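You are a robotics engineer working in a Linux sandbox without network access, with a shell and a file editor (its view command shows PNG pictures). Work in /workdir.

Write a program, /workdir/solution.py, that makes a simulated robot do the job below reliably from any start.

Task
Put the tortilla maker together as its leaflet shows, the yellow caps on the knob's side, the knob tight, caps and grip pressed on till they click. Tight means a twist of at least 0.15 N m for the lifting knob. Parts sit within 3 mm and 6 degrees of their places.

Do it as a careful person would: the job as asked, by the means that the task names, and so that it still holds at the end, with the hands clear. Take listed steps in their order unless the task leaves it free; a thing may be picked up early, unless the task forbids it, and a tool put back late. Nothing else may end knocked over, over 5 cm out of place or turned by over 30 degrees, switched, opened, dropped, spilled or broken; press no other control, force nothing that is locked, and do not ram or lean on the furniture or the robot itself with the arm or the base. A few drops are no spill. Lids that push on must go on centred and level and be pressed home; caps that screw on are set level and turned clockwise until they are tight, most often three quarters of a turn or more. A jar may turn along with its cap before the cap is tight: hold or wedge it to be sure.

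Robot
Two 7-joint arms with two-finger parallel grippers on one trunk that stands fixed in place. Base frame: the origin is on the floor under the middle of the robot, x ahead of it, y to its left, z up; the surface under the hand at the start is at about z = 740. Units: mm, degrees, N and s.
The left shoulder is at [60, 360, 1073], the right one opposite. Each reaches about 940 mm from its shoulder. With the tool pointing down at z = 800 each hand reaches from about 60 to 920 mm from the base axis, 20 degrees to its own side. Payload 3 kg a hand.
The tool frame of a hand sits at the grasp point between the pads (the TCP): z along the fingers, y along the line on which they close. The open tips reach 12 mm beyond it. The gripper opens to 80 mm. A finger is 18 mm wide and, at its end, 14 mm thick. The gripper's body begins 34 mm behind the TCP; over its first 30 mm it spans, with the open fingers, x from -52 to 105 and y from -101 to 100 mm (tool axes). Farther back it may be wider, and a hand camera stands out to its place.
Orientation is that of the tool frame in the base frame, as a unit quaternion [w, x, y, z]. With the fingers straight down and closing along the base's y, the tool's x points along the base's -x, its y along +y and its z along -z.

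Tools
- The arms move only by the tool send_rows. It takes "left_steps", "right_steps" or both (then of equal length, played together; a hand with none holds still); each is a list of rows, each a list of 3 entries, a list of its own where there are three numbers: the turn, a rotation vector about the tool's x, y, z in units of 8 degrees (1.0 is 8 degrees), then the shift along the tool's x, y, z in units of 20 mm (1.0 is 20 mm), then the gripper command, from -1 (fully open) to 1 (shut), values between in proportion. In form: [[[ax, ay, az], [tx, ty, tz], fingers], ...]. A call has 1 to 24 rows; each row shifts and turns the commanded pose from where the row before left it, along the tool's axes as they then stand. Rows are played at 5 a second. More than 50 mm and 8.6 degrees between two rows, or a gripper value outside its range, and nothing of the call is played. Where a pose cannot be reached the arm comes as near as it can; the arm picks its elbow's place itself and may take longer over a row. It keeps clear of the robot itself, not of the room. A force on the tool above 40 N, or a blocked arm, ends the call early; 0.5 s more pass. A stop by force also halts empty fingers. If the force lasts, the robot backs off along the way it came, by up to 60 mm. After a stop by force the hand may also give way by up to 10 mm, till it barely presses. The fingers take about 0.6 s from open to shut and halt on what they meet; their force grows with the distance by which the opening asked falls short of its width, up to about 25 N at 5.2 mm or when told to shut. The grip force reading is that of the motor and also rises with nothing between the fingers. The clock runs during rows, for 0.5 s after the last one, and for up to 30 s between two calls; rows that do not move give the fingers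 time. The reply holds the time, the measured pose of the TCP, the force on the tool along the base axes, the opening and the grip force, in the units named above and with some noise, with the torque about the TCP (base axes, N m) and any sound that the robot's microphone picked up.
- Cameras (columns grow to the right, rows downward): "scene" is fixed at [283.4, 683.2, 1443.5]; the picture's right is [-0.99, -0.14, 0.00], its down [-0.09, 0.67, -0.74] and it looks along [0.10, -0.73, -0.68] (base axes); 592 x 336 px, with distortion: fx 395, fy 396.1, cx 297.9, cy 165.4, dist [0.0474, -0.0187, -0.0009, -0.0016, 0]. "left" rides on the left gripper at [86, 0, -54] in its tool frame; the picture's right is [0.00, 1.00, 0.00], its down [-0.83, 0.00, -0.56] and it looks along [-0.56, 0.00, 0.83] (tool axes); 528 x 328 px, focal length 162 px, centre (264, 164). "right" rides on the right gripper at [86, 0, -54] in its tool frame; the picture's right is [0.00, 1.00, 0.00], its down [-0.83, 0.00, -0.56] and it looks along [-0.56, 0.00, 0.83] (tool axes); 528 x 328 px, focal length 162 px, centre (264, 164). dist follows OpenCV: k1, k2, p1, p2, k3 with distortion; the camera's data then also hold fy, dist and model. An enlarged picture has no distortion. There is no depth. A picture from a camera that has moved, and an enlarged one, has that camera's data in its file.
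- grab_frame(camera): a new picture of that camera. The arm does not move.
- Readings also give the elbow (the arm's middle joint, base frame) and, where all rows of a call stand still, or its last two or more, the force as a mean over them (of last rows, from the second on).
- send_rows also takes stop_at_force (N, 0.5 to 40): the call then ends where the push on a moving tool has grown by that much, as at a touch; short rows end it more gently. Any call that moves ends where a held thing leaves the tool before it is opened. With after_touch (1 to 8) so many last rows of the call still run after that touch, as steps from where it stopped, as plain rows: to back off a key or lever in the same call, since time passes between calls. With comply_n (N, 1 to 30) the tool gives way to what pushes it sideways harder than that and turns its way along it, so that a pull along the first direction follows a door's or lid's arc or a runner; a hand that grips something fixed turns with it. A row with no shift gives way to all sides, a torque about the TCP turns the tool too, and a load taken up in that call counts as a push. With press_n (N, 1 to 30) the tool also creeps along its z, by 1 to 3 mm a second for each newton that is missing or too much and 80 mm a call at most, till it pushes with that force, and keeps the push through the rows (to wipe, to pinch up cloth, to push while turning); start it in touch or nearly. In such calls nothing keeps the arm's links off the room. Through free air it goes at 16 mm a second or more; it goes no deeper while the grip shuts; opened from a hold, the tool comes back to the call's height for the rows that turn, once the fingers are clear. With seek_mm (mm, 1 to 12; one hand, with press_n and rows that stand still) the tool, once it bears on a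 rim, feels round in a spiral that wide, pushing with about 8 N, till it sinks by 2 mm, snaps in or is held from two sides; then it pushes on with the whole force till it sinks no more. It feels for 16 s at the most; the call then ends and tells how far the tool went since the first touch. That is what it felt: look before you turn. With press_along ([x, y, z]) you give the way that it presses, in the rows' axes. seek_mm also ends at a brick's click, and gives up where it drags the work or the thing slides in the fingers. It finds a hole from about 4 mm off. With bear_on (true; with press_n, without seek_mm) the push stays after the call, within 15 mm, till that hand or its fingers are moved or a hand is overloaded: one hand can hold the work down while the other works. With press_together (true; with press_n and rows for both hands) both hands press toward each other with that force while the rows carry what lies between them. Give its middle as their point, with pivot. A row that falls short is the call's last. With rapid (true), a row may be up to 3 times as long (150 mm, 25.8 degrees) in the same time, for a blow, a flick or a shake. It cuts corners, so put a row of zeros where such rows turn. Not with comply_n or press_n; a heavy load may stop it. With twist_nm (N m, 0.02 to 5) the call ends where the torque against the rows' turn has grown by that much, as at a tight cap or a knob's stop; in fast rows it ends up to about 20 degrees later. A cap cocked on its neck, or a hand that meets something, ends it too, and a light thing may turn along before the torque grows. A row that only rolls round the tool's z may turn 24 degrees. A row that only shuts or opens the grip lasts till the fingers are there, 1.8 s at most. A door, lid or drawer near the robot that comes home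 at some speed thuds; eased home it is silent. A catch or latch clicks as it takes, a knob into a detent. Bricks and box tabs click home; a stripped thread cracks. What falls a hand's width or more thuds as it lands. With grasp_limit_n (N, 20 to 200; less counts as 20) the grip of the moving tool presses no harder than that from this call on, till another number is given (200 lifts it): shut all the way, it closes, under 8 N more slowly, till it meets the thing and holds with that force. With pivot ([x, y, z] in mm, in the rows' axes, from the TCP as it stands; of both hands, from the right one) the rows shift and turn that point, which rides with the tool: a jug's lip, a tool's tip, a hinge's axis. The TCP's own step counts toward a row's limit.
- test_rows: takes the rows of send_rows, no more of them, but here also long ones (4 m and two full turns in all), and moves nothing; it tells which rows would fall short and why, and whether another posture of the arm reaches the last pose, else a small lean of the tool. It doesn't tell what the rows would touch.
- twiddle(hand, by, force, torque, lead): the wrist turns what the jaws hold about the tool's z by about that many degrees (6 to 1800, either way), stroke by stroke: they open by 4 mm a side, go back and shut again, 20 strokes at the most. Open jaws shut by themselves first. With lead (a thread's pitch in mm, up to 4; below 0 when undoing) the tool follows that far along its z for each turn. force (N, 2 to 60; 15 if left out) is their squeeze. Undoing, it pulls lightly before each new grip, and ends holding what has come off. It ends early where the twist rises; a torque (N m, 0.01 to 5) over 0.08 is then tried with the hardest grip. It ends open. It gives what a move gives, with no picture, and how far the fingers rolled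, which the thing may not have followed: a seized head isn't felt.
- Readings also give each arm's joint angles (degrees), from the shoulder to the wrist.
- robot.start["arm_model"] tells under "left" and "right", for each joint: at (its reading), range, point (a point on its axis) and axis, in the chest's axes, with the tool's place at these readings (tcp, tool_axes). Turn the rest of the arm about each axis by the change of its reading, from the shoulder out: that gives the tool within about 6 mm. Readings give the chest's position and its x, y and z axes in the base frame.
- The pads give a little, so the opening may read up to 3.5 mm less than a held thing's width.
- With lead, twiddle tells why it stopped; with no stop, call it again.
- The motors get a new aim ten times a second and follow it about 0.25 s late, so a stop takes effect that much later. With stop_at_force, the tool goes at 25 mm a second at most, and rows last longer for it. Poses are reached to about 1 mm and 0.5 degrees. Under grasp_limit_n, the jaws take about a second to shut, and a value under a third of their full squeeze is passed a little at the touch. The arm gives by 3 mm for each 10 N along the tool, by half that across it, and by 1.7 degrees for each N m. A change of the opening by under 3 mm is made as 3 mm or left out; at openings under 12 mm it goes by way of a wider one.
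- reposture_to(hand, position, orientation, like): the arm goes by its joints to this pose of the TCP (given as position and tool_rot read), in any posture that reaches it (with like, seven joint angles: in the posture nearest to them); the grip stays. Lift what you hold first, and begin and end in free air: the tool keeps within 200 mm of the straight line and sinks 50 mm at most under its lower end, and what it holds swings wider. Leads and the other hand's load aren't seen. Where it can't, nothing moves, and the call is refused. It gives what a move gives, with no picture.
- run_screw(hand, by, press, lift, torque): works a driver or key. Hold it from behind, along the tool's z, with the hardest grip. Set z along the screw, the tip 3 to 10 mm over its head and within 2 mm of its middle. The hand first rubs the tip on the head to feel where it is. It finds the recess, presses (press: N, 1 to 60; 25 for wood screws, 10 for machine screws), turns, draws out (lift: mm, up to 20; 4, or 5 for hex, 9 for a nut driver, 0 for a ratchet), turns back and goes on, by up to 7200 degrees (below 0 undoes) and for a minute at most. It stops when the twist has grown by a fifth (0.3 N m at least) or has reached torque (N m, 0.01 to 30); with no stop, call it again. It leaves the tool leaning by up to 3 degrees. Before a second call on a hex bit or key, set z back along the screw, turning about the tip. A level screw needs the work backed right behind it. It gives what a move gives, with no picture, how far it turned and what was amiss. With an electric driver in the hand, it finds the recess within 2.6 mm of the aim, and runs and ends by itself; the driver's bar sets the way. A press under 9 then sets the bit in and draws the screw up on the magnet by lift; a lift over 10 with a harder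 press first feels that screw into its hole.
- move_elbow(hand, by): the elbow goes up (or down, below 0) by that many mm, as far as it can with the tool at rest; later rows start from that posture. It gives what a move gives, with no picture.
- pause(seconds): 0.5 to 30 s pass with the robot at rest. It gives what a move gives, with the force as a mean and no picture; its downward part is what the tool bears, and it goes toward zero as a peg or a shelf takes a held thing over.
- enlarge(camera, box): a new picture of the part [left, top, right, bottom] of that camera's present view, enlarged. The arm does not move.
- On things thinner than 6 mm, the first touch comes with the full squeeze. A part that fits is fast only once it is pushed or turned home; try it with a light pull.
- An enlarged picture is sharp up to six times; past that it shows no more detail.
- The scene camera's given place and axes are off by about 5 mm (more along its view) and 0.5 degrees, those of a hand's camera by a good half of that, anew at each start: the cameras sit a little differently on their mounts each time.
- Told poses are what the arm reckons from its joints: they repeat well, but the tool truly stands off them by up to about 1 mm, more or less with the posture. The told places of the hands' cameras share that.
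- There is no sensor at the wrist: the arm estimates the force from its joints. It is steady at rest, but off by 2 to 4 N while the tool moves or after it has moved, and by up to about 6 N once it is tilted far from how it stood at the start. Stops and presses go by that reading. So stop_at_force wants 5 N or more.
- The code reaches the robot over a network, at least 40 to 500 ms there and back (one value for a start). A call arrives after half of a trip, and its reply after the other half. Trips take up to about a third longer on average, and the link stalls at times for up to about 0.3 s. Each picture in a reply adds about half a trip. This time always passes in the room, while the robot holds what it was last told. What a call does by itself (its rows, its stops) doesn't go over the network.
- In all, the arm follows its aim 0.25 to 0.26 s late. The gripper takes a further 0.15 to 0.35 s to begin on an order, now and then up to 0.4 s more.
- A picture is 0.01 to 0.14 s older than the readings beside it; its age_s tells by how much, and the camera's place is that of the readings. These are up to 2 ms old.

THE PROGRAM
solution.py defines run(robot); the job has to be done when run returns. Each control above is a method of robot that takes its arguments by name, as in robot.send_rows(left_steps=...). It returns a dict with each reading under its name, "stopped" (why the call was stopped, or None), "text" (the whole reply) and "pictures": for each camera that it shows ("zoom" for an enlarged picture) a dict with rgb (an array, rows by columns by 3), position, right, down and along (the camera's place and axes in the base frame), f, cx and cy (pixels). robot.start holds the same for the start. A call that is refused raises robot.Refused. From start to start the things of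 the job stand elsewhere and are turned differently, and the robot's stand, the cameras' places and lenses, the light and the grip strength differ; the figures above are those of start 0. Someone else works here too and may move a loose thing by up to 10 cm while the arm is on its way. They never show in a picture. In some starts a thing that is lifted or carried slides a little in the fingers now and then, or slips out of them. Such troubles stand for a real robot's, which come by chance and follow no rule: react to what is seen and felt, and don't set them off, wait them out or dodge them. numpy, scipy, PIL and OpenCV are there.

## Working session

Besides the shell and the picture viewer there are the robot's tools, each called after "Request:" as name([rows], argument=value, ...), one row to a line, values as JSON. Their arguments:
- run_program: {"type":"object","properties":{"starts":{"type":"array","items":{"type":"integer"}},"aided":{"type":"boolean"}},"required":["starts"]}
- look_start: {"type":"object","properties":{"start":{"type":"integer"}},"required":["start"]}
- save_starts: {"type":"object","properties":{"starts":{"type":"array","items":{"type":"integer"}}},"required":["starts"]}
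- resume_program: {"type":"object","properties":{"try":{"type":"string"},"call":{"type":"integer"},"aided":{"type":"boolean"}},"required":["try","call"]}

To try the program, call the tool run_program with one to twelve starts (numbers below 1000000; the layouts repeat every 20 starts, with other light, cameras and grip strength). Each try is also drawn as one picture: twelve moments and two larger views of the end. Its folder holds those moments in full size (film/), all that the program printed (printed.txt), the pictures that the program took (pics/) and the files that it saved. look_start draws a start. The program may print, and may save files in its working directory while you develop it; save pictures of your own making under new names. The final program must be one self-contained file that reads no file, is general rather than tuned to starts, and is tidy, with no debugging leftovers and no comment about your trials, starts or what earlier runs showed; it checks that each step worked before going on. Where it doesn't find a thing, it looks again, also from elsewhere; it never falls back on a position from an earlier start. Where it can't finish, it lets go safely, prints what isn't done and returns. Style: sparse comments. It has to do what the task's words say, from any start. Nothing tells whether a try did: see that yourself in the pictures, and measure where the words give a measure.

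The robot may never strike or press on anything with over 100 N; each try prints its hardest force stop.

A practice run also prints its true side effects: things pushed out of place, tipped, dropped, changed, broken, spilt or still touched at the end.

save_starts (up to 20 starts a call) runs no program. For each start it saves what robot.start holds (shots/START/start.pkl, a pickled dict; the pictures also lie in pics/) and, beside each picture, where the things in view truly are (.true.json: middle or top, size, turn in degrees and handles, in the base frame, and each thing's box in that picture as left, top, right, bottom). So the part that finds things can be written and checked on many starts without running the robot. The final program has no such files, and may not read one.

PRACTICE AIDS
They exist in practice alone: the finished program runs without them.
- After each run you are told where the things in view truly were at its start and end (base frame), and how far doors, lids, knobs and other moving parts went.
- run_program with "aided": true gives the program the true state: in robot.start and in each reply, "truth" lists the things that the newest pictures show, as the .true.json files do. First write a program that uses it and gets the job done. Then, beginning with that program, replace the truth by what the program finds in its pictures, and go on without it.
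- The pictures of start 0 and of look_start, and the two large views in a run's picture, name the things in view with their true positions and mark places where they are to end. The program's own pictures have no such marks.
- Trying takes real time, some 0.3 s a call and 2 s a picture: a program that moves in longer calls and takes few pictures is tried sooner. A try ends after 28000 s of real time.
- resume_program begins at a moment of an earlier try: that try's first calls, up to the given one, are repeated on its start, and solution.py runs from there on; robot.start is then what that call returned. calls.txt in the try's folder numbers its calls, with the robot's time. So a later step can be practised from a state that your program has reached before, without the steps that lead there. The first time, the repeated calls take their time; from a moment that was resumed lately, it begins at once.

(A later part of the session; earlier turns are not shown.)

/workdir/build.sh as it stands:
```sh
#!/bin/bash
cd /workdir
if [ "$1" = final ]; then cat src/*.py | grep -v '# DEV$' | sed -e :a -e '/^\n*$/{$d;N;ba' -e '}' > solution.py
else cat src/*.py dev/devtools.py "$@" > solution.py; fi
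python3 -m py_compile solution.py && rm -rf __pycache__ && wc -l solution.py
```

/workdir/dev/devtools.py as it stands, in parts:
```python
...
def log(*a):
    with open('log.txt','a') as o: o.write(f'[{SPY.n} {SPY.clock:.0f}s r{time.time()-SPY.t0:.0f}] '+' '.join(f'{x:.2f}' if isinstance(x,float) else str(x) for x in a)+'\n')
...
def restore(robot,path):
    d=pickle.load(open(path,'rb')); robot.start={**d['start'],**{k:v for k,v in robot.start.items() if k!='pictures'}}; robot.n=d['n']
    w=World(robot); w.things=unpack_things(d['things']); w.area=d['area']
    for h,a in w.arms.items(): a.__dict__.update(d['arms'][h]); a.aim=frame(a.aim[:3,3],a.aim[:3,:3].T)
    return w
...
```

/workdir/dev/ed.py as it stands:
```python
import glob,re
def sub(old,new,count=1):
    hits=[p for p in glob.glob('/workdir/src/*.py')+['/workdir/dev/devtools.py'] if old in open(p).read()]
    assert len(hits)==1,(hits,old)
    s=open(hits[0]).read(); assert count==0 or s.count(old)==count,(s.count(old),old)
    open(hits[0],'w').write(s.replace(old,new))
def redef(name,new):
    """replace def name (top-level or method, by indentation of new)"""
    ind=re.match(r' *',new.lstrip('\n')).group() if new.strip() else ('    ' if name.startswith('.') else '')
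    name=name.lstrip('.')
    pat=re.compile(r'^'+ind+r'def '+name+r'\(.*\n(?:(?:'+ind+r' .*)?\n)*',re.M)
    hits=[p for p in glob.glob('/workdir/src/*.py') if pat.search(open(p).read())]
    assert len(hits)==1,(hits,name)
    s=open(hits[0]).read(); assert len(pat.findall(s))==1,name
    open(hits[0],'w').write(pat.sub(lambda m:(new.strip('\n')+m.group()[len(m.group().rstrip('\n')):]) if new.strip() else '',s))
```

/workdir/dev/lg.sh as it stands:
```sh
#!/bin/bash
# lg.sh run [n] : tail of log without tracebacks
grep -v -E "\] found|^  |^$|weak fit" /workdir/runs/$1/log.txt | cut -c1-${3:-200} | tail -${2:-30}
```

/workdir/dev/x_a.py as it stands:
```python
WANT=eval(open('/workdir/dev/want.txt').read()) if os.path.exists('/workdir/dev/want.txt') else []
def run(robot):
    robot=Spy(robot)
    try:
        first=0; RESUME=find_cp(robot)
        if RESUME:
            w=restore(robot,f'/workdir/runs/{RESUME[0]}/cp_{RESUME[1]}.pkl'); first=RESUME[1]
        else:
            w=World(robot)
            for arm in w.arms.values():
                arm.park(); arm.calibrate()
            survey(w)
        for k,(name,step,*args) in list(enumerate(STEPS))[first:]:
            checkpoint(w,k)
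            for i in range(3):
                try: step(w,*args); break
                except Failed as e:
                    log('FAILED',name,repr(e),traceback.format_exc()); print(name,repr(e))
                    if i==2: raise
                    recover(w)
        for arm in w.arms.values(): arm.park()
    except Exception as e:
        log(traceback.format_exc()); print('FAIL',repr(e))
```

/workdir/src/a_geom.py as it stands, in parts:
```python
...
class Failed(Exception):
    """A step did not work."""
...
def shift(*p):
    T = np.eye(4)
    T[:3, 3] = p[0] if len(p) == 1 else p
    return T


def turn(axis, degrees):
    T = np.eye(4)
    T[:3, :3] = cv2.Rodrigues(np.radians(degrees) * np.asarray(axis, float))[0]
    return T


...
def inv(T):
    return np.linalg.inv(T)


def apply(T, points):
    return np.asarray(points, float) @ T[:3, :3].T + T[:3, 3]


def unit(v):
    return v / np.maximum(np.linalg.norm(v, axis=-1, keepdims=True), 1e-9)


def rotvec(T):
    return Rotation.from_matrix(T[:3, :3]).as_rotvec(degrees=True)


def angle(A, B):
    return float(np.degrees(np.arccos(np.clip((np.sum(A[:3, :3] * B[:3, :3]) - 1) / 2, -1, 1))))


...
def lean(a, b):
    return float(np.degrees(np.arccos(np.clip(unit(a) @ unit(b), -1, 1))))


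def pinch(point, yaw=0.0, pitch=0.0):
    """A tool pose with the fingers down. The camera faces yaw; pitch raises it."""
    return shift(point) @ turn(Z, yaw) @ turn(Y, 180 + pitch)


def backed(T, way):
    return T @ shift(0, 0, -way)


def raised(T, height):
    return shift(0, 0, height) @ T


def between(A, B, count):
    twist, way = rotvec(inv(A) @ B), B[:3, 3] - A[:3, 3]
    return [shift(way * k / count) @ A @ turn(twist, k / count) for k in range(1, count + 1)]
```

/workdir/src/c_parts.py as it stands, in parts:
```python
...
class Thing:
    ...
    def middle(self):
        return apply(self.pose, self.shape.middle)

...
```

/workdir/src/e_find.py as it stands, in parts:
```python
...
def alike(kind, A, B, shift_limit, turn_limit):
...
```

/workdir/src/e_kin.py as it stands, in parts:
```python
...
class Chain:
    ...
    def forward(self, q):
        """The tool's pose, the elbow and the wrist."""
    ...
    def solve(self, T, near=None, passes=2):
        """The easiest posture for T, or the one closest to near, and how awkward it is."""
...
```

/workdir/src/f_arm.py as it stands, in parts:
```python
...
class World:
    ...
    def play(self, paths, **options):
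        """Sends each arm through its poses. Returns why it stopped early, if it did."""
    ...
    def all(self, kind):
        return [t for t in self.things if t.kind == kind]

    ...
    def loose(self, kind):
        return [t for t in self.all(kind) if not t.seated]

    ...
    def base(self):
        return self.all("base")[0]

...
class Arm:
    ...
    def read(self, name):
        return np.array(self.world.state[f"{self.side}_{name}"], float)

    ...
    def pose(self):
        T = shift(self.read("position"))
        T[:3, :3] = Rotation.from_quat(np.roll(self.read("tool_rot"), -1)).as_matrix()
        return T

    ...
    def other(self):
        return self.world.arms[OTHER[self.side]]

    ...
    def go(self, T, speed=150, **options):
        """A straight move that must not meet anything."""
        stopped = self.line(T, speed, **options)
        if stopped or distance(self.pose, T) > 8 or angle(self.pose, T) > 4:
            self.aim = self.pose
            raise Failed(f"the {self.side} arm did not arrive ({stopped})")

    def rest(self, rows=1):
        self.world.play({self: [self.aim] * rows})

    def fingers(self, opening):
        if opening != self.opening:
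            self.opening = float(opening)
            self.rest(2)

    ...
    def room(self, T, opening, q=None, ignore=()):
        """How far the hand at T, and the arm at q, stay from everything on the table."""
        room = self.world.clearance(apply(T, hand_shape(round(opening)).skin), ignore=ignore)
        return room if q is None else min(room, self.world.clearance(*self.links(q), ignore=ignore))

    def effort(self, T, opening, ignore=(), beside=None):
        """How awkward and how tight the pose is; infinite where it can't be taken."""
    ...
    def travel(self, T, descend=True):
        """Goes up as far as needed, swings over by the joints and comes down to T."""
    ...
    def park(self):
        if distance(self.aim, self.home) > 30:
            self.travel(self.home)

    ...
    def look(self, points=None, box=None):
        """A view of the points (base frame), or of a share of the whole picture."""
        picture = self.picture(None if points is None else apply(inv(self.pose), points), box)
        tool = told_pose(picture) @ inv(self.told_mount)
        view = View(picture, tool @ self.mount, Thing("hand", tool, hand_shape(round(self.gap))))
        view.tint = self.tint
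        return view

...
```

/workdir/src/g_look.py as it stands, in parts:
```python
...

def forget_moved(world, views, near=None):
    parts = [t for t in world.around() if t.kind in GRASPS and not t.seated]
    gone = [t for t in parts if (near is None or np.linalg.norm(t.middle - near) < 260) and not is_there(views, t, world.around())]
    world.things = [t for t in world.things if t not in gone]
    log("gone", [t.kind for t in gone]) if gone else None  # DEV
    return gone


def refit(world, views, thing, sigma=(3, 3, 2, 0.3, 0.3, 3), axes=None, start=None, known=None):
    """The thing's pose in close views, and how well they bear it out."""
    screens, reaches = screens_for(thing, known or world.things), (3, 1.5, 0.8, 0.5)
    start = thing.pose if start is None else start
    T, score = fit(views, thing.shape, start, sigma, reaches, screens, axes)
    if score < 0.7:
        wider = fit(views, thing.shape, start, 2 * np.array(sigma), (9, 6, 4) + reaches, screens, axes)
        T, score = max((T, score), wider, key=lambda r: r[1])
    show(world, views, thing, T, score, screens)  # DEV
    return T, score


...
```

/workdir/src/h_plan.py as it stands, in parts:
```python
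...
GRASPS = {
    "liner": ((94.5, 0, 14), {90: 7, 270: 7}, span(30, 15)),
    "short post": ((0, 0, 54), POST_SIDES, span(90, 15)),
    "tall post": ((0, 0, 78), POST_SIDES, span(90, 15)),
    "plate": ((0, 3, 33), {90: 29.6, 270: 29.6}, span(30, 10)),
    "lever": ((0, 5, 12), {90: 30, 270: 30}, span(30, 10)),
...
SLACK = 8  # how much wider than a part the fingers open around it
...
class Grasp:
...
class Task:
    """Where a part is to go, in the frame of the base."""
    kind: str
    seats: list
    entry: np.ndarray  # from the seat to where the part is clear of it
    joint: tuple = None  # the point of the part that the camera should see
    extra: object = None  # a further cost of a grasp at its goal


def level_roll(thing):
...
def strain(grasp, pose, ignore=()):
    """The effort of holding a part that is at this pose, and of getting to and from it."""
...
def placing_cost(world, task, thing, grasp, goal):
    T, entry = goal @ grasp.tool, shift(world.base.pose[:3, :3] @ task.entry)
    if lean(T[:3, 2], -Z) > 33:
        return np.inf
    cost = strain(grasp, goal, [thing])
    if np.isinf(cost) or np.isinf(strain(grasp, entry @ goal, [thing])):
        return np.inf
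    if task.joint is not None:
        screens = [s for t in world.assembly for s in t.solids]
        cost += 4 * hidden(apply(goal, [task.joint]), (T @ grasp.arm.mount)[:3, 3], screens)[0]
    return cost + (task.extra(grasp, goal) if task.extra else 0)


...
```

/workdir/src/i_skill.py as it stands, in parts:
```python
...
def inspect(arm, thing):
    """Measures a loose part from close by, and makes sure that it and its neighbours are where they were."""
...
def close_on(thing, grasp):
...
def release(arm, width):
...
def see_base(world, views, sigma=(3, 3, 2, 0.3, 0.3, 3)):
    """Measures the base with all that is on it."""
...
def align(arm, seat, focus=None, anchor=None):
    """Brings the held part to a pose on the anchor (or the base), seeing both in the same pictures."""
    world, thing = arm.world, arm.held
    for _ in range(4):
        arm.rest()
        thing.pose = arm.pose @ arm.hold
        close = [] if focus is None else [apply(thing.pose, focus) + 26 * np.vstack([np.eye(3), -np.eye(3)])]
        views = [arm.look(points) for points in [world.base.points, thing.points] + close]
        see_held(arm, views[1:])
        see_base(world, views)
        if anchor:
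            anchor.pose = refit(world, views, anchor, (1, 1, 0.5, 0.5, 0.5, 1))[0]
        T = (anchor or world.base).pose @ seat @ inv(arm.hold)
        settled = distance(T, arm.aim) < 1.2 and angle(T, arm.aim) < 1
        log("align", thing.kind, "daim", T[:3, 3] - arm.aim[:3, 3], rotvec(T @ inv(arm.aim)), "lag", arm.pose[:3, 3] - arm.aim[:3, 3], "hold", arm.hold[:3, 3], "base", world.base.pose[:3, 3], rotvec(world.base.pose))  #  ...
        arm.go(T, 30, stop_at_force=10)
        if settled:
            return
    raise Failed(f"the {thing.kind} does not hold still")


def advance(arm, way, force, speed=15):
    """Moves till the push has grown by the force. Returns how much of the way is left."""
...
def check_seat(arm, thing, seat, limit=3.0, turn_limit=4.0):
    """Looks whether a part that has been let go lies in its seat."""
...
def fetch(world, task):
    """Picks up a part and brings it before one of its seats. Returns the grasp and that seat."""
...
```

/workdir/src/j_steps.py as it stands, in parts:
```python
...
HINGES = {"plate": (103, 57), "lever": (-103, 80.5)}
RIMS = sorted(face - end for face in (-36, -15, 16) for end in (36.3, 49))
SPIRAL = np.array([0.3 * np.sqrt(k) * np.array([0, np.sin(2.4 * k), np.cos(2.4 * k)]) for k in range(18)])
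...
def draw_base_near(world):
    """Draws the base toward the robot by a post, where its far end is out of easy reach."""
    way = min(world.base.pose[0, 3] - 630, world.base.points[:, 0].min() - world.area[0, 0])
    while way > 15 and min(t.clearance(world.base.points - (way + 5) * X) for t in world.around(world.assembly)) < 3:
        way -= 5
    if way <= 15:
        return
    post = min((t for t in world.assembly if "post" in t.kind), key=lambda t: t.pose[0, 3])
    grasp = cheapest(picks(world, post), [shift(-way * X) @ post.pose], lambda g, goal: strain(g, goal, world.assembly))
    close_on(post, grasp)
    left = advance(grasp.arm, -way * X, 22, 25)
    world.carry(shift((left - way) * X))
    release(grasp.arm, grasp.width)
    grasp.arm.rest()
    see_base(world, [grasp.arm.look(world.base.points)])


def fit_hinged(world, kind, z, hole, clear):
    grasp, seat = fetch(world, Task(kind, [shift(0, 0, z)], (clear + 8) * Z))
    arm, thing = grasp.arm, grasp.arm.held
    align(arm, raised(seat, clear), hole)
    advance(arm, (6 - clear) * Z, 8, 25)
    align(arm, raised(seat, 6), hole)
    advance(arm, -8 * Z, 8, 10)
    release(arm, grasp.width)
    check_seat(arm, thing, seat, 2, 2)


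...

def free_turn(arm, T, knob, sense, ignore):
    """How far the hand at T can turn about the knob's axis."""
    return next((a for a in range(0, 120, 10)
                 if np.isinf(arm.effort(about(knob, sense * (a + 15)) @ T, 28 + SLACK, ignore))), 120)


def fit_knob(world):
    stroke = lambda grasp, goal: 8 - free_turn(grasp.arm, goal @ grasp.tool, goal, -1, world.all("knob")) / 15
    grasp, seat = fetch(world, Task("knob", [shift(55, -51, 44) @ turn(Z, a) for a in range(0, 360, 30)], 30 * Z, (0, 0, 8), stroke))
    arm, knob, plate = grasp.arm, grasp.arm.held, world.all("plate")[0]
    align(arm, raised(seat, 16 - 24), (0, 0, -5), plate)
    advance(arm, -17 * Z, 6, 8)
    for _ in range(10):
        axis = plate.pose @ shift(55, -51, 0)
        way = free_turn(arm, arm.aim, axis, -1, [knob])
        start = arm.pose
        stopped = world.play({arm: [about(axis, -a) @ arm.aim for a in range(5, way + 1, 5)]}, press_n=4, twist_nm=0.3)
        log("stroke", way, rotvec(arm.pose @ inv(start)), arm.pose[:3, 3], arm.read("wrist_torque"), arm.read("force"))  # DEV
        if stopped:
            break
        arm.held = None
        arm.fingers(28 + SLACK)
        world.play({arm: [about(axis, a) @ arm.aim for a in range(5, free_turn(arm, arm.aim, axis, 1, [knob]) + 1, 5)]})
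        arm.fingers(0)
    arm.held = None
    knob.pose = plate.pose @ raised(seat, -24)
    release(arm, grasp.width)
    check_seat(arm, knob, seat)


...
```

View /workdir/view/a.png

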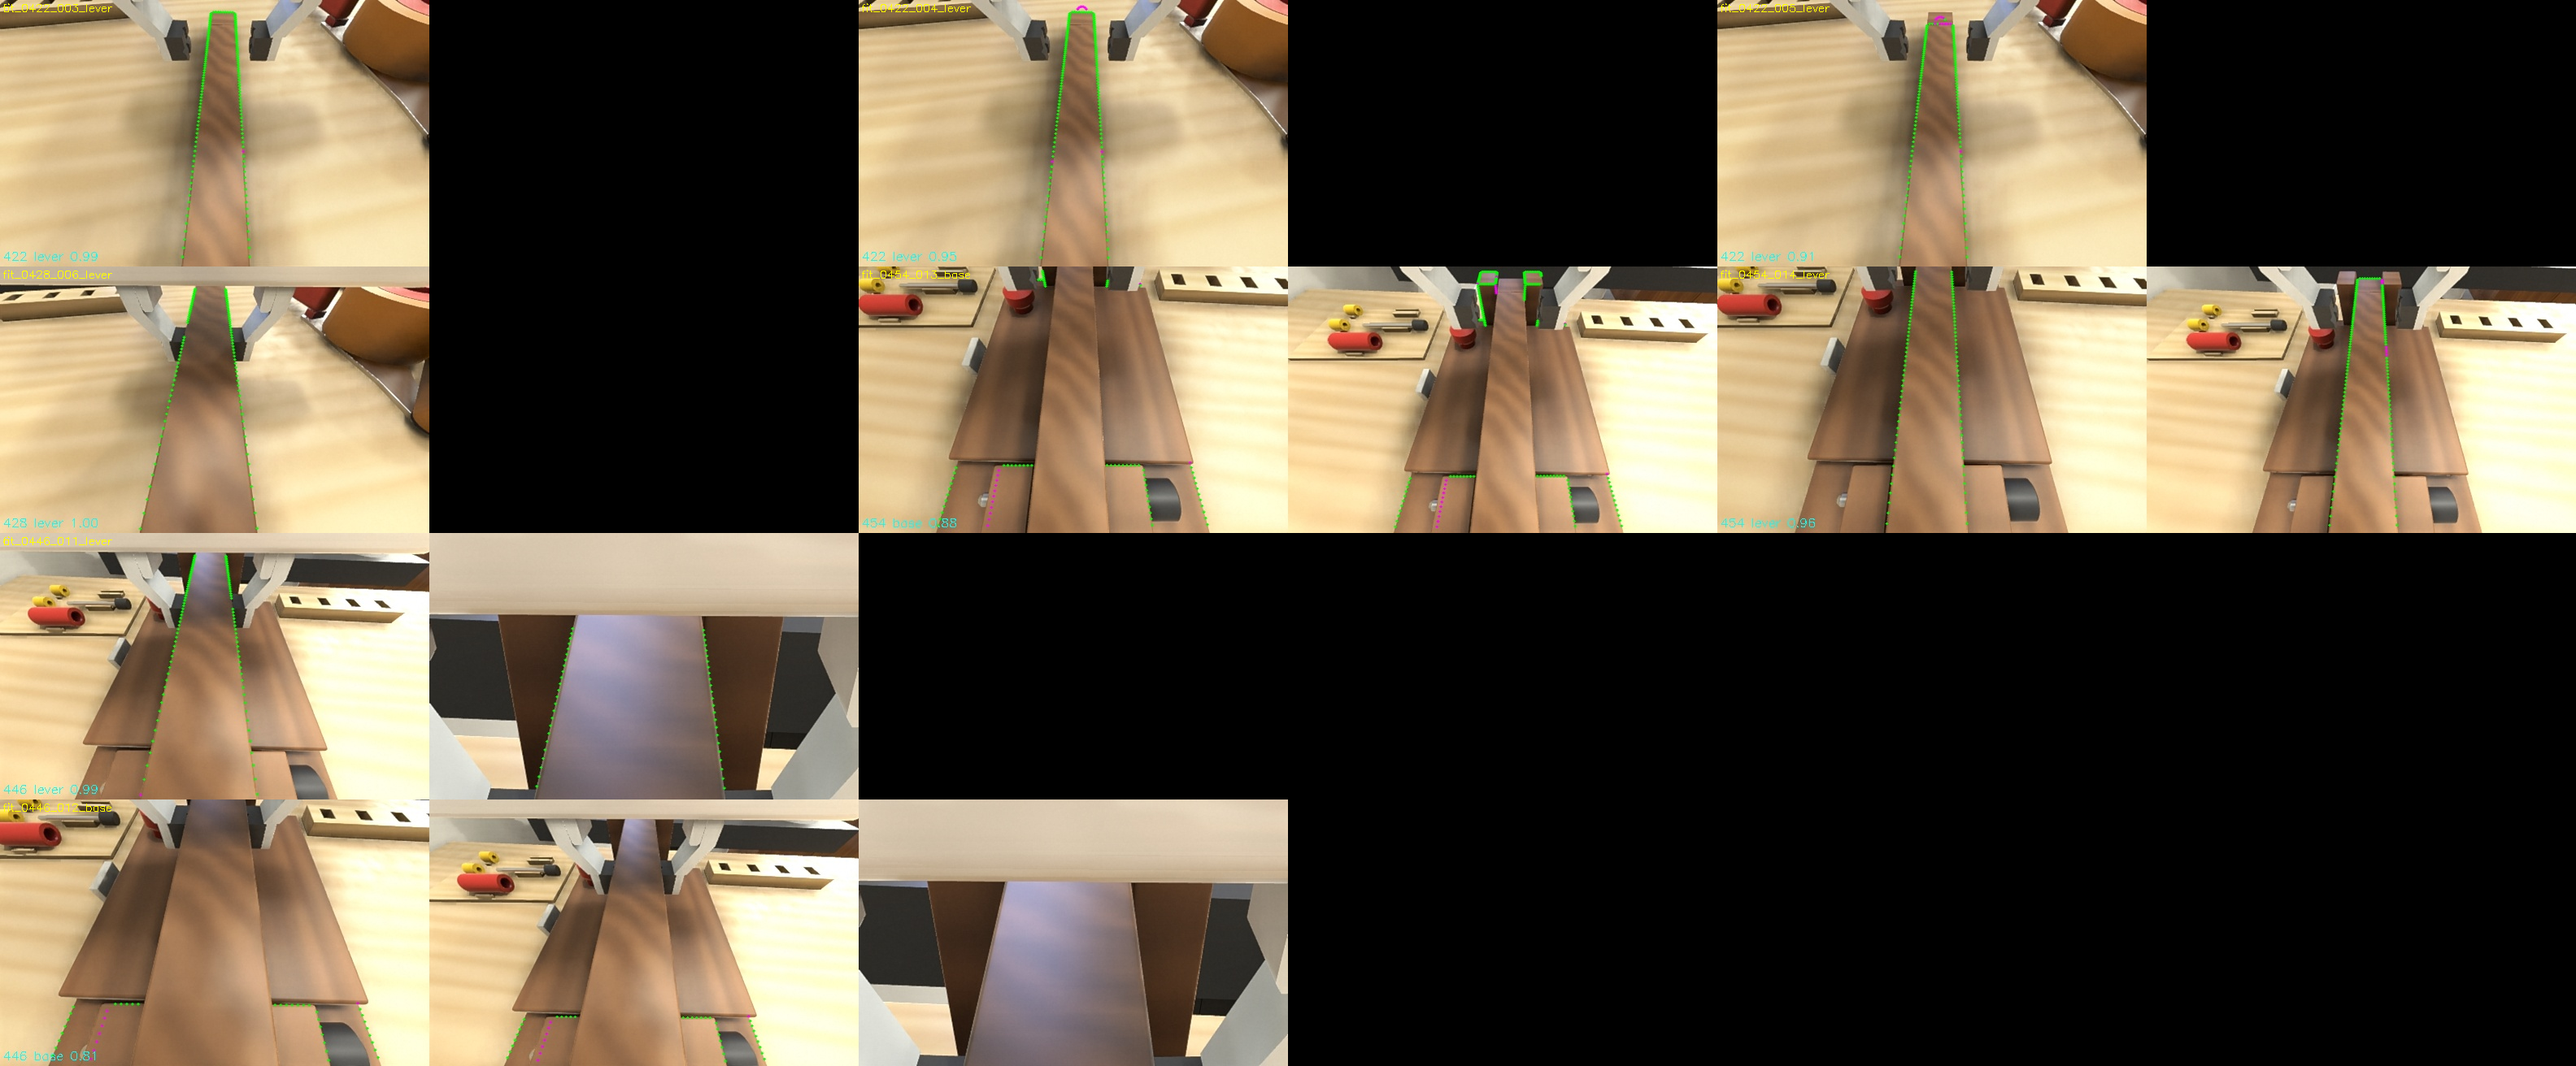

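```bash
cd /workdir/dev && python3 - <<'E'
from ed import *
redef('close_on','''def close_on(thing, grasp, loose=True):
    arm = grasp.arm
    log("take", thing.kind, arm.side, thing.middle, grasp.cost, rotvec(grasp.tool))  # DEV
    arm.other.park()
    arm.fingers(grasp.width + SLACK)
    arm.travel(raised(backed(thing.pose @ grasp.tool, 25), 25))
    if loose:
        inspect(arm, thing)
    arm.go(backed(thing.pose @ grasp.tool, 25), 60)
    arm.go(backed(arm.aim, -25), stop_at_force=9)
    arm.fingers(0)
    log("closed", arm.gap, arm.read("grasp_force"), arm.read("force"))  # DEV
    if not -4 < arm.gap - grasp.width < 2:
        raise Failed(f"the fingers missed the {thing.kind}")
''')
sub('''def refit(world''','''def peer(arm, point, height=130):
    """Brings the camera straight above a point."""
    poses = [pinch(point + height * Z, yaw, 20) @ shift(-arm.mount[:3, 3]) for yaw in range(0, 360, 30)]
    arm.travel(min(poses, key=lambda T: arm.effort(T, arm.opening) + angle(T, arm.aim) / 90))
    arm.rest()


def near(point, reach):
    return point + reach * np.vstack([np.eye(3), -np.eye(3)])


def refit(world''')
sub("[apply(thing.pose, focus) + 26 * np.vstack([np.eye(3), -np.eye(3)])]","[near(apply(thing.pose, focus), 26)]")
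sub("def forget_moved(world, views, near=None):","def forget_moved(world, views, centre=None):")
sub("(near is None or np.linalg.norm(t.middle - near) < 260)","(centre is None or np.linalg.norm(t.middle - centre) < 260)")
redef('fit_hinged','''def nudge(arm, way):
    """A very short move, repeated till the readings show it."""
    goal = arm.pose[:3, 3] + way
    for _ in range(5):
        missing = (goal - arm.pose[:3, 3]) @ unit(way)
        if abs(missing) < 0.25:
            break
        arm.go(shift(0.8 * missing * unit(way)) @ arm.aim, 15, stop_at_force=10)


def true_up(thing, grasp, seat):
    """Slides the plate or the lever lengthwise till its hole is in line with those of the posts."""
    arm, world, (y, z) = grasp.arm, grasp.arm.world, HINGES[thing.kind]
    for _ in range(4):
        end = apply(world.base.pose, (0, y + 15 * np.sign(y), z + 15))
        peer(arm, end)
        views = [arm.look(world.base.points), arm.look(near(end, 42))]
        see_base(world, views)
        start = world.base.pose @ seat @ shift((inv(world.base.pose) @ thing.pose)[:3, 3] * (1, 1, 0))
        thing.pose, score = refit(world, views, thing, (1, 3, 0, 0, 0, 0.5), start, start)
        error = (inv(world.base.pose) @ thing.pose)[1, 3]
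        log("true_up", thing.kind, score, (inv(world.base.pose) @ thing.pose)[:3, 3])  # DEV
        if abs(error) < 0.5:
            return
        close_on(thing, grasp, loose=False)
        nudge(arm, -error * world.base.pose[:3, 1])
        release(arm, grasp.width)
        thing.pose = thing.pose @ shift(-error * Y)


def fit_hinged(world, kind, z, hole, clear):
    grasp, seat = fetch(world, Task(kind, [shift(0, 0, z)], (clear + 8) * Z))
    arm, thing = grasp.arm, grasp.arm.held
    align(arm, raised(seat, clear), hole)
    advance(arm, (6 - clear) * Z, 8, 25)
    advance(arm, -7.5 * Z, 8, 10)
    release(arm, grasp.width)
    check_seat(arm, thing, seat, 6, 2)
    true_up(thing, grasp, seat)
''')
redef('about','')
redef('free_turn','''def best_stroke(arm, goal):
    """The yaw at which the hand best begins its clockwise strokes on the knob, and how long they can be."""
    knobs, yaws = arm.world.all("knob"), range(360, 0, -10)
    poses = [goal @ backed(pinch(GRASPS["knob"][0], yaw), 4) for yaw in yaws]
    rolls = [arm.chain.solve(T, passes=1)[0][6] if arm.effort(T, 28 + SLACK, knobs) < 12 else np.nan for T in poses]
    joined = np.abs(np.diff(rolls * 2)) < 25
    way, _, yaw = max((10 * int(np.cumprod(joined[k:k + 13]).sum()) - 20, -abs(np.nan_to_num(rolls[k]) + 55), yaws[k] - 10) for k in range(36))
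    return yaw, way
''')
redef('fit_knob','''def tighten(arm, turns):
    """Screws the knob down in strokes till the fingers feel a lasting twist against them."""
    world, top = arm.world, arm.aim
    way = best_stroke(arm, world.base.pose @ STUD)[1]
    idle, felt = [arm.read("wrist_torque")[2]], [0.0]

    def roll(degrees, step, **options):
        path = between(arm.aim, backed(arm.aim, -degrees / 200) @ turn(Z, degrees), int(np.ceil(abs(degrees) / step)))
        world.play({arm: path}, **options)
        return arm.read("wrist_torque")[2] - np.mean(idle)

    for turned in np.arange(0, turns + 3, way / 360):
        if turned < turns - 1.5:
            roll(way, 22 if turned else 8, twist_nm=0.35)
        while turned >= turns - 1.5 and angle(arm.aim, top) < way - 20:
            felt.append(roll(15, 8))
            if felt[-1] > 0.2 or np.mean(felt[-2:]) > 0.13:
                twist = np.mean([roll(1.5, 1) for _ in range(8)])
                log("twist", turned, turns, np.array(felt[-3:]), twist, np.mean(idle))  # DEV
                if twist > 0.18:
                    return
        arm.fingers(28 + SLACK)
        roll(-angle(arm.aim, top), 22)
        top = backed(top, -way / 360 * (turned < turns))
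        arm.go(top)
        idle.append(arm.read("wrist_torque")[2])
        arm.fingers(0)
        if not 24 < arm.gap < 30:
            break
    raise Failed("the knob does not get tight")


def started(world, kind, seat, direction, reach):
    """The loose part, if any, that is on its way into the seat already."""
    for thing in world.loose(kind):
        offset = (inv(world.base.pose) @ thing.pose)[:3, 3] - seat[:3, 3]
        out = offset @ direction
        if -4 < out < reach and alike(kind, thing.pose, world.base.pose @ shift(out * direction) @ seat, 5, 15):
            return thing
    return None


def fit_knob(world):
    goal = world.base.pose @ STUD
    strokes = {arm: best_stroke(arm, goal) for arm in world.arms.values()}
    log("strokes", list(strokes.values()))  # DEV

    def price(grasp, pose):
        yaw, way = strokes[grasp.arm]
        return 300 / way if way > 30 and angle(pose @ grasp.tool, goal @ pinch((0, 0, 0), yaw)) < 5 else np.inf

    if knob := started(world, "knob", STUD, Z, 9):
        arm = max(strokes, key=lambda a: strokes[a][1])
        close_on(knob, Grasp(arm, inv(knob.pose) @ shift(knob.pose[:3, 3] - goal[:3, 3]) @ goal @ pinch((0, 0, 24), strokes[arm][0]), 28, 0))
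    else:
        grasp, seat = fetch(world, Task("knob", [STUD @ turn(Z, a) for a in range(0, 360, 10)], 30 * Z, extra=price))
        arm, knob = grasp.arm, grasp.arm.held
        align(arm, raised(seat, 16 - 24), (0, 0, -5), world.all("plate")[0])
        if advance(arm, -13 * Z, 6, 8) > 5.5:
            raise Failed("the knob does not go over the stud")
        knob.pose, arm.held = arm.pose @ arm.hold, None
    tighten(arm, knob.pose[2, 3] - (world.base.pose @ STUD)[2, 3])
    knob.pose = world.base.pose @ STUD
    release(arm, 28)
    check_seat(arm, knob, STUD)
''')
sub('''RIMS = sorted''','''STUD = shift(55, -51, 44)
RIMS = sorted''')
sub('''    if lean(T[:3, 2], -Z) > 33:
        return np.inf
    cost = strain(grasp, goal, [thing])
''','''    if lean(T[:3, 2], -Z) > 33 or task.filter and not task.filter(grasp, goal):
        return np.inf
    cost = strain(grasp, goal, [thing])
''')
sub('''    extra: object = None  # a further cost of a grasp at its goal
''','''    extra: object = None  # a further cost of a grasp at its goal
    filter: object = None  # whether a grasp will do at its goal
''')
sub('''    def price(grasp, pose):
        yaw, way = strokes[grasp.arm]
        return 300 / way if way > 30 and angle(pose @ grasp.tool, goal @ pinch((0, 0, 0), yaw)) < 5 else np.inf
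''','''    def begins_stroke(grasp, pose):
        yaw, way = strokes[grasp.arm]
        return way > 40 and angle(pose @ grasp.tool, goal @ pinch((0, 0, 0), yaw)) < 5
''')
sub("30 * Z, extra=price))","30 * Z, filter=begins_stroke))")
sub('''    def fingers(self, opening):
        if opening != self.opening:
            self.opening = float(opening)
            self.rest(2)''','''    def fingers(self, opening):
        if opening != self.opening:
            self.opening = float(opening)
            self.rest()''')
E
cd ..; echo "[('017_start13',9),('012_start9',8),('012_start4',7)]" > dev/want.txt; sed -i 's/for i in range(3):/for i in range(TRIES):/; s/if i==2: raise/if i==TRIES-1 or (i==0 and STOP and "moved" not in str(e) and "slipped" not in str(e) and "differently" not in str(e)): raise/; 1i TRIES=3; STOP=True' dev/x_a.py; ./build.sh dev/x_a.py; grep -B3 -A3 "finger_gap: 36" runs/017_start13/raw.txt | head -8
```

```text
1839 solution.py
right_force: [2.2, 0.8, 0.6]
right_mean force: [2.09, 0.82, 1.05]
right_wrist_torque: [-0.2, 0.16, -0.04]
right_finger_gap: 36.5
right_grasp_force: 0.0
right_joint angles: [38.5, 21.4, -14.0, 136.3, 12.5, 23.6, 63.4]
right_elbow: [221.0, -258.1, 1338.1]
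--
```

Request:
resume_program(try="017_start13", call=417)

```text
start 13: the program ran to its end; ended at 602 s after 87 calls; force stops 0; side effects: tortilla posts was pushed out of place; tortilla tall0 is still touched; tortilla pin1 is still touched; picture: runs/018_start13/film.png
truly, at the start (base frame, mm): tortilla maker base middle [570.0, -109.0, 752.0], turned -86.0 degrees; press liner middle [672.0, -357.0, 751.0], turned -173.0 degrees; short press post middle [396.0, -201.0, 773.0], turned 90.0 degrees; short press post middle [363.0, 20.0, 773.0], turned 53.0 degrees; tall press post middle [370.0, 88.0, 785.0], turned 15.0 degrees; tall press post middle [454.0, 257.0, 785.0], turned 114.0 degrees; pressing plate middle [643.0, 108.0, 762.0], turned -90.0 degrees; press lever middle [635.0, 269.0, 751.0], turned -102.0 degrees; hinge pin middle [420.0, -311.0, 755.0], turned 4.0 degrees; hinge pin middle [460.0, -308.0, 755.0], turned 4.0 degrees; lifting knob middle [472.0, -515.0, 754.0], turned 169.0 degrees; pin cap middle [425.0, -401.0, 755.0], turned 4.0 degrees; pin cap middle [465.0, -399.0, 755.0], turned 4.0 degrees; lever grip middle [503.0, -344.0, 759.0], turned 4.0 degrees; post holder middle [430.0, 97.0, 750.0], turned -90.0 degrees; pin rest middle [464.0, -347.0, 747.0], turned -86.0 degrees
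truly, at the end (base frame, mm): tortilla maker base middle [553.0, -1.0, 752.0], turned -131.0 degrees; press liner middle [544.0, -13.0, 771.0], turned -131.0 degrees; short press post middle [614.0, -89.0, 781.0], turned 50.0 degrees; short press post middle [648.0, -49.0, 781.0], turned -132.0 degrees; tall press post middle [457.0, 52.0, 795.0], turned -131.0 degrees; tall press post middle [493.0, 88.0, 794.0], turned 49.0 degrees; pressing plate middle [564.0, -15.0, 786.0], turned -130.0 degrees; press lever middle [565.0, -7.0, 821.0], turned -132.0 degrees; hinge pin middle [634.0, -66.0, 797.0], turned -43.0 degrees; hinge pin middle [461.0, -14.0, 822.0], turned -171.0 degrees; lifting knob middle [478.0, -15.0, 798.0], turned -103.0 degrees; pin cap middle [425.0, -402.0, 755.0], turned 4.0 degrees; pin cap middle [465.0, -399.0, 755.0], turned 4.0 degrees; lever grip middle [503.0, -344.0, 759.0], turned 4.0 degrees; post holder middle [424.0, 189.0, 750.0], turned -49.0 degrees; red tape gun middle [555.0, 467.0, 769.0], turned 5.0 degrees
the lever's pin Failed('the base is not where it was')
FAIL Failed('the base is not where it was')
```

```bash
cd /workdir && dev/lg.sh 018_start13 90 200 | grep -v "align lever"
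```

```text
[417 0s r0] CHECKPOINT 9
[417 0s r1] take lever left [635.8  269.3  750.36] 3.57 [127.28 127.28  -0.  ]
[425 520s r11] closed 30.00 38.9 [0.9 0.4 0.8]
[442 533s r29] advance [ -0.  -0. -29.] moved [ -0.4   0.2 -29.4] left -0.40 [ 0.6 -0.1 -1. ] False
[443 534s r32] advance [-0.  -0.  -7.5] moved [ 0.6  0.  -5.6] left 1.90 [-0.1  0.4  3.4] False
[449 539s r39] check lever 0.97 [-0.06  2.01  0.03] [-0.09 -0.15  0.16]
[453 543s r43] true_up lever 0.91 [ 0.57  1.7  69.  ]
[453 543s r43] take lever left [ 587.18 -107.64  819.55] 3.57 [127.28 127.28  -0.  ]
[457 550s r48] closed 30.00 38.8 [0.5 0.9 1.2]
[469 560s r68] true_up lever 0.96 [ 1.19  0.86 69.  ]
[469 560s r68] take lever left [ 586.18 -108.25  819.76] 3.57 [127.28 127.28  -0.  ]
[473 567s r74] closed 30.00 38.9 [-0.6  0.5  0.2]
[485 578s r95] true_up lever 0.94 [ 1.34 -0.23 69.  ]
[485 578s r95] CHECKPOINT 10
[485 578s r95] take pin right [ 459.42 -308.16  753.67] 7.60 [  0. 180.   0.]
[494 593s r105] closed 16.50 39.2 [-0.9  0.6  0.8]
[504 602s r130] FAILED the lever's pin Failed('the base is not where it was') Traceback (most recent call last):
<run_path>.Failed: the base is not where it was
[504 602s r130] Traceback (most recent call last):
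<run_path>.Failed: the base is not where it was
```

```bash
cd /workdir && awk '/^#49[4-9] |^#50[0-4] /{p=1} /^#505 /{p=0} p' runs/018_start13/raw.txt | grep -E "^#|right_(pos|tool|joint|force|elb)|stopp|clock" | tr '\n' ' ' | sed 's/#/\n#/g' | cut -c1-330; ls runs/018_start13/film
```

```text
#494 send_rows {} clock: 593.2 right_position: [457.0, -264.1, 759.1] right_tool_rot: [-0.002, 0.683, 0.731, -0.001] right_force: [-0.9, 0.6, 0.8] right_joint angles: [20.4, 21.5, -4.1, 151.2, 12.8, 7.7, 90.0] right_elbow: [241.8, -297.9, 1337.0] 
#495 send_rows {} clock: 594.5 right_position: [457.1, -264.2, 789.2] right_tool_rot: [-0.003, 0.682, 0.731, -0.001] right_force: [0.7, -1.4, 1.3] right_joint angles: [23.2, 15.5, -7.5, 152.9, 10.5, 12.2, 91.8] right_elbow: [214.0, -305.1, 1356.0] 
#496 send_rows {} clock: 595.3 right_position: [457.2, -264.0, 789.5] right_tool_rot: [-0.003, 0.683, 0.731, -0.001] right_force: [0.6, -1.5, 1.7] right_joint angles: [23.3, 15.5, -7.5, 152.9, 10.5, 12.2, 91.8] right_elbow: [214.0, -305.1, 1356.0] 
#497 enlarge {'camera': 'right', 'box': [182, 203, 338, 300]} 
#498 send_rows {} clock: 597.2 right_position: [456.9, -264.0, 869.7] right_tool_rot: [-0.002, 0.683, 0.731, -0.001] right_force: [1.1, -0.5, -1.4] right_joint angles: [26.5, -0.1, -13.0, 154.8, 0.3, 25.4, 99.4] right_elbow: [140.0, -340.9, 1389.0] 
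#499 reposture_to {'hand': 'right', 'position': [458.32932998985757, 32.29817741434868, 849.5481490877405], 'orientation': [-0.07074728169617986, 0.6789175058314496, 0.7270721735652993, -0.07370140321076987], 'like': [83.63570249984747, 33.51108851418627, -42.83991306008406, 116.08907736373828, 37.562695567337386, 54.39141373524
#500 send_rows {} clock: 600.8 right_position: [459.1, 30.4, 825.8] right_tool_rot: [-0.069, 0.68, 0.726, -0.074] right_force: [3.7, -7.9, 5.4] right_joint angles: [82.5, 36.4, -41.4, 115.8, 40.0, 52.6, 102.1] right_elbow: [144.8, -131.9, 1291.0] 
#501 send_rows {} clock: 601.7 right_position: [459.0, 30.5, 825.9] right_tool_rot: [-0.069, 0.681, 0.726, -0.074] right_force: [3.1, -7.7, 5.7] right_joint angles: [82.6, 36.4, -41.4, 115.8, 40.0, 52.6, 102.1] right_elbow: [144.8, -131.9, 1291.0] 
#502 enlarge {'camera': 'right', 'box': [240, 149, 528, 328]} 
#503 enlarge {'camera': 'right', 'box': [182, 204, 338, 301]} 
#504 enlarge {'camera': 'right', 'box': [199, 250, 324, 328]} 
00_370s.png
01_390s.png
02_411s.png
03_436s.png
04_461s.png
05_487s.png
06_487s.png
07_514s.png
08_542s.png
09_571s.png
10_601s.png
11_602s.png
```

View /workdir/runs/018_start13/film.png

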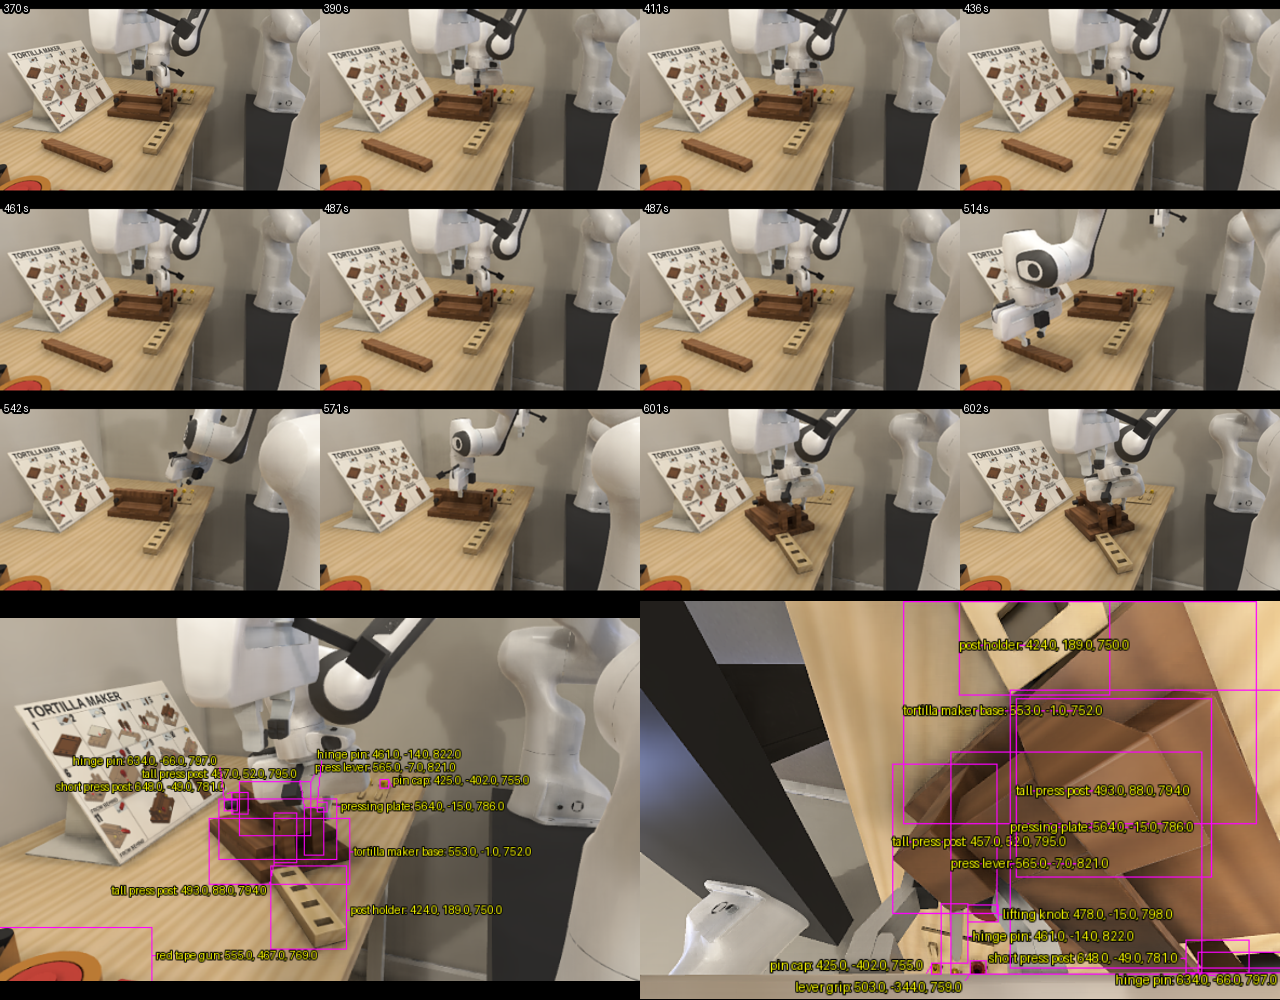

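```bash
cd /workdir && cat dev/common.py | head -12; cat > dev/off.py <<'E'
import glob
for f in sorted(glob.glob('/workdir/src/*.py'))+['/workdir/dev/devtools.py']: exec(compile(open(f).read(),f,'exec'))
class Fake:
    start={}; Refused=Exception; n=0; clock=0; t0=time.time()
SPY=Fake()
def log(*a): print(*a)
def show(*a): pass
def load(run,k): return restore(Fake(),f'/workdir/runs/{run}/cp_{k}.pkl')
E
cd dev; python3 - <<'E'
from off import *
w=load('018_start13',10); a=w.arms['right']
q0=np.array([26.5,-0.1,-13,154.8,0.3,25.4,99.4]); q1=np.array([83.6,33.5,-42.8,116.1,37.6,54.4,103])
for q in np.linspace(q0,q1,11):
    T=a.chain.forward(q)[0]; print(T[:3,3],a.room(T,17,q))
E
grep -A14 "^#499 " ../runs/018_start13/raw.txt | tail -14 | cut -c1-200
```

```text
import glob,pickle,sys,json,os
sys.path.insert(0,'/workdir/dev')
exec(''.join(open(f).read() for f in sorted(glob.glob('/workdir/src/*.py'))))
np.set_printoptions(precision=2,suppress=True,linewidth=200)
def toolpose(st,h):
    q=st[h+'_tool_rot']; T=shift(st[h+'_position']); T[:3,:3]=Rotation.from_quat([*q[1:],q[0]]).as_matrix(); return T
def draw(v,items,screens=(),k=1):
    im=cv2.resize(v.rgb[:,:,::-1],None,fx=k,fy=k).copy()
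    for shape,T in items:
        t=v.trace(shape,T,0.9,screens)
        if not t: continue
        uv=(v.project(apply(T,t['points']))+0.5)*k-0.5
[ 456.89 -264.44  869.88] 40.0
[ 464.83 -243.71  864.17] 40.0
[ 471.55 -221.43  858.67] 40.0
[ 477.03 -197.46  853.67] 31.62274272370894
[ 481.15 -171.6   849.4 ] 11.23464000617389
[ 483.72 -143.65  846.09] -0.9986119873805137
[ 484.43 -113.43  843.93] -1.8552633820941082
[482.86 -80.76 843.08] -3.610483008363076
[478.43 -45.55 843.66] 21.32021482705933
[470.46  -7.8  845.77] 40.0
[458.15  32.32 849.43] 40.0
clock: 599.6
left_position: [390.4, 369.9, 1040.3]
left_tool_rot: [-0.002, -0.001, 1.0, 0.0]
left_force: [-0.6, -1.0, -0.9]
left_wrist_torque: [0.04, 0.04, -0.1]
left_finger_gap: 38.0
left_grasp_force: 0.0
left_joint angles: [-1.4, -37.9, -0.3, 158.7, -0.2, 59.4, -1.5]
left_elbow: [-69.1, 357.2, 1373.0]
right_position: [459.7, 31.2, 850.1]
right_tool_rot: [-0.066, 0.681, 0.725, -0.073]
right_force: [2.3, -8.1, 1.8]
right_wrist_torque: [-0.05, -0.14, 0.05]
right_finger_gap: 16.5
```

```bash
cd /workdir/dev; python3 - <<'E'
from off import *
w=load('018_start13',10); a=w.arms['right']
now=np.array([23.3, 15.5, -7.5, 152.9, 10.5, 12.2, 91.8]); here=a.chain.forward(now)[0]
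q1=np.array([83.6,33.5,-42.8,116.1,37.6,54.4,103])
for h in (0,25,50,80,120):
    q0=a.chain.solve(raised(here,h),now)[0]; print(h,q0, min(a.room(a.chain.forward(q)[0],17,q) for q in np.linspace(q0,q1,21)),[round(a.chain.forward(q)[0][2,3]) for q in np.linspace(q0,q1,7)])
print([(t.kind,t.middle.round()) for t in w.things])
E
grep "^#499 " ../runs/018_start13/raw.txt
```

```text
0 [ 22.54  15.47  -6.9  152.92   9.75  12.16  92.35] -12.287502404578504 [789, 787, 789, 796, 808, 826, 849]
25 [ 24.24  10.53  -9.28 153.89   6.84  16.1   94.55] -10.83444225924336 [814, 810, 809, 811, 819, 831, 849]
50 [ 24.72   5.67 -10.48 154.5    3.56  20.25  96.95] -10.904715313784209 [839, 832, 828, 827, 829, 837, 849]
80 [ 27.32   0.08 -13.72 154.71   0.5   25.49  99.15] -3.4763305540825513 [869, 860, 852, 846, 843, 844, 849]
120 [ 17.23  -6.64  -3.79 154.18  -0.45  32.73  99.85] 2.2699235472590544 [909, 895, 879, 865, 854, 848, 849]
[('wall', array([ 550., -734., 1000.])), ('leaflet', array([859., -39., 869.])), ('liner', array([ 570., -122.,  770.])), ('base', array([ 570., -108.,  752.])), ('plate', array([ 585., -106.,  785.])), ('lever', array([ 585., -108.,  820.])), ('holder', array([430.,  98., 749.])), ('rest', array([ 465., -347.,  746.])), ('grip', array([ 503., -341.,  757.])), ('pin', array([672., -98., 797.])), ('pin', array([ 459., -308.,  754.])), ('cap', array([ 425., -401.,  754.])), ('cap', array([ 465., -399.,  753.])), ('short post', array([ 675., -127.,  781.])), ('tall post', array([ 469., -141.,  792.])), ('tall post', array([466., -89., 792.])), ('short post', array([671., -75., 781.])), ('knob', array([ 522., -165.,  796.])), ('clutter', array([536., 464., 782.]))]
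#499 reposture_to {'hand': 'right', 'position': [458.32932998985757, 32.29817741434868, 849.5481490877405], 'orientation': [-0.07074728169617986, 0.6789175058314496, 0.7270721735652993, -0.07370140321076987], 'like': [83.63570249984747, 33.51108851418627, -42.83991306008406, 116.08907736373828, 37.562695567337386, 54.391413735248676, 103.55]}
```

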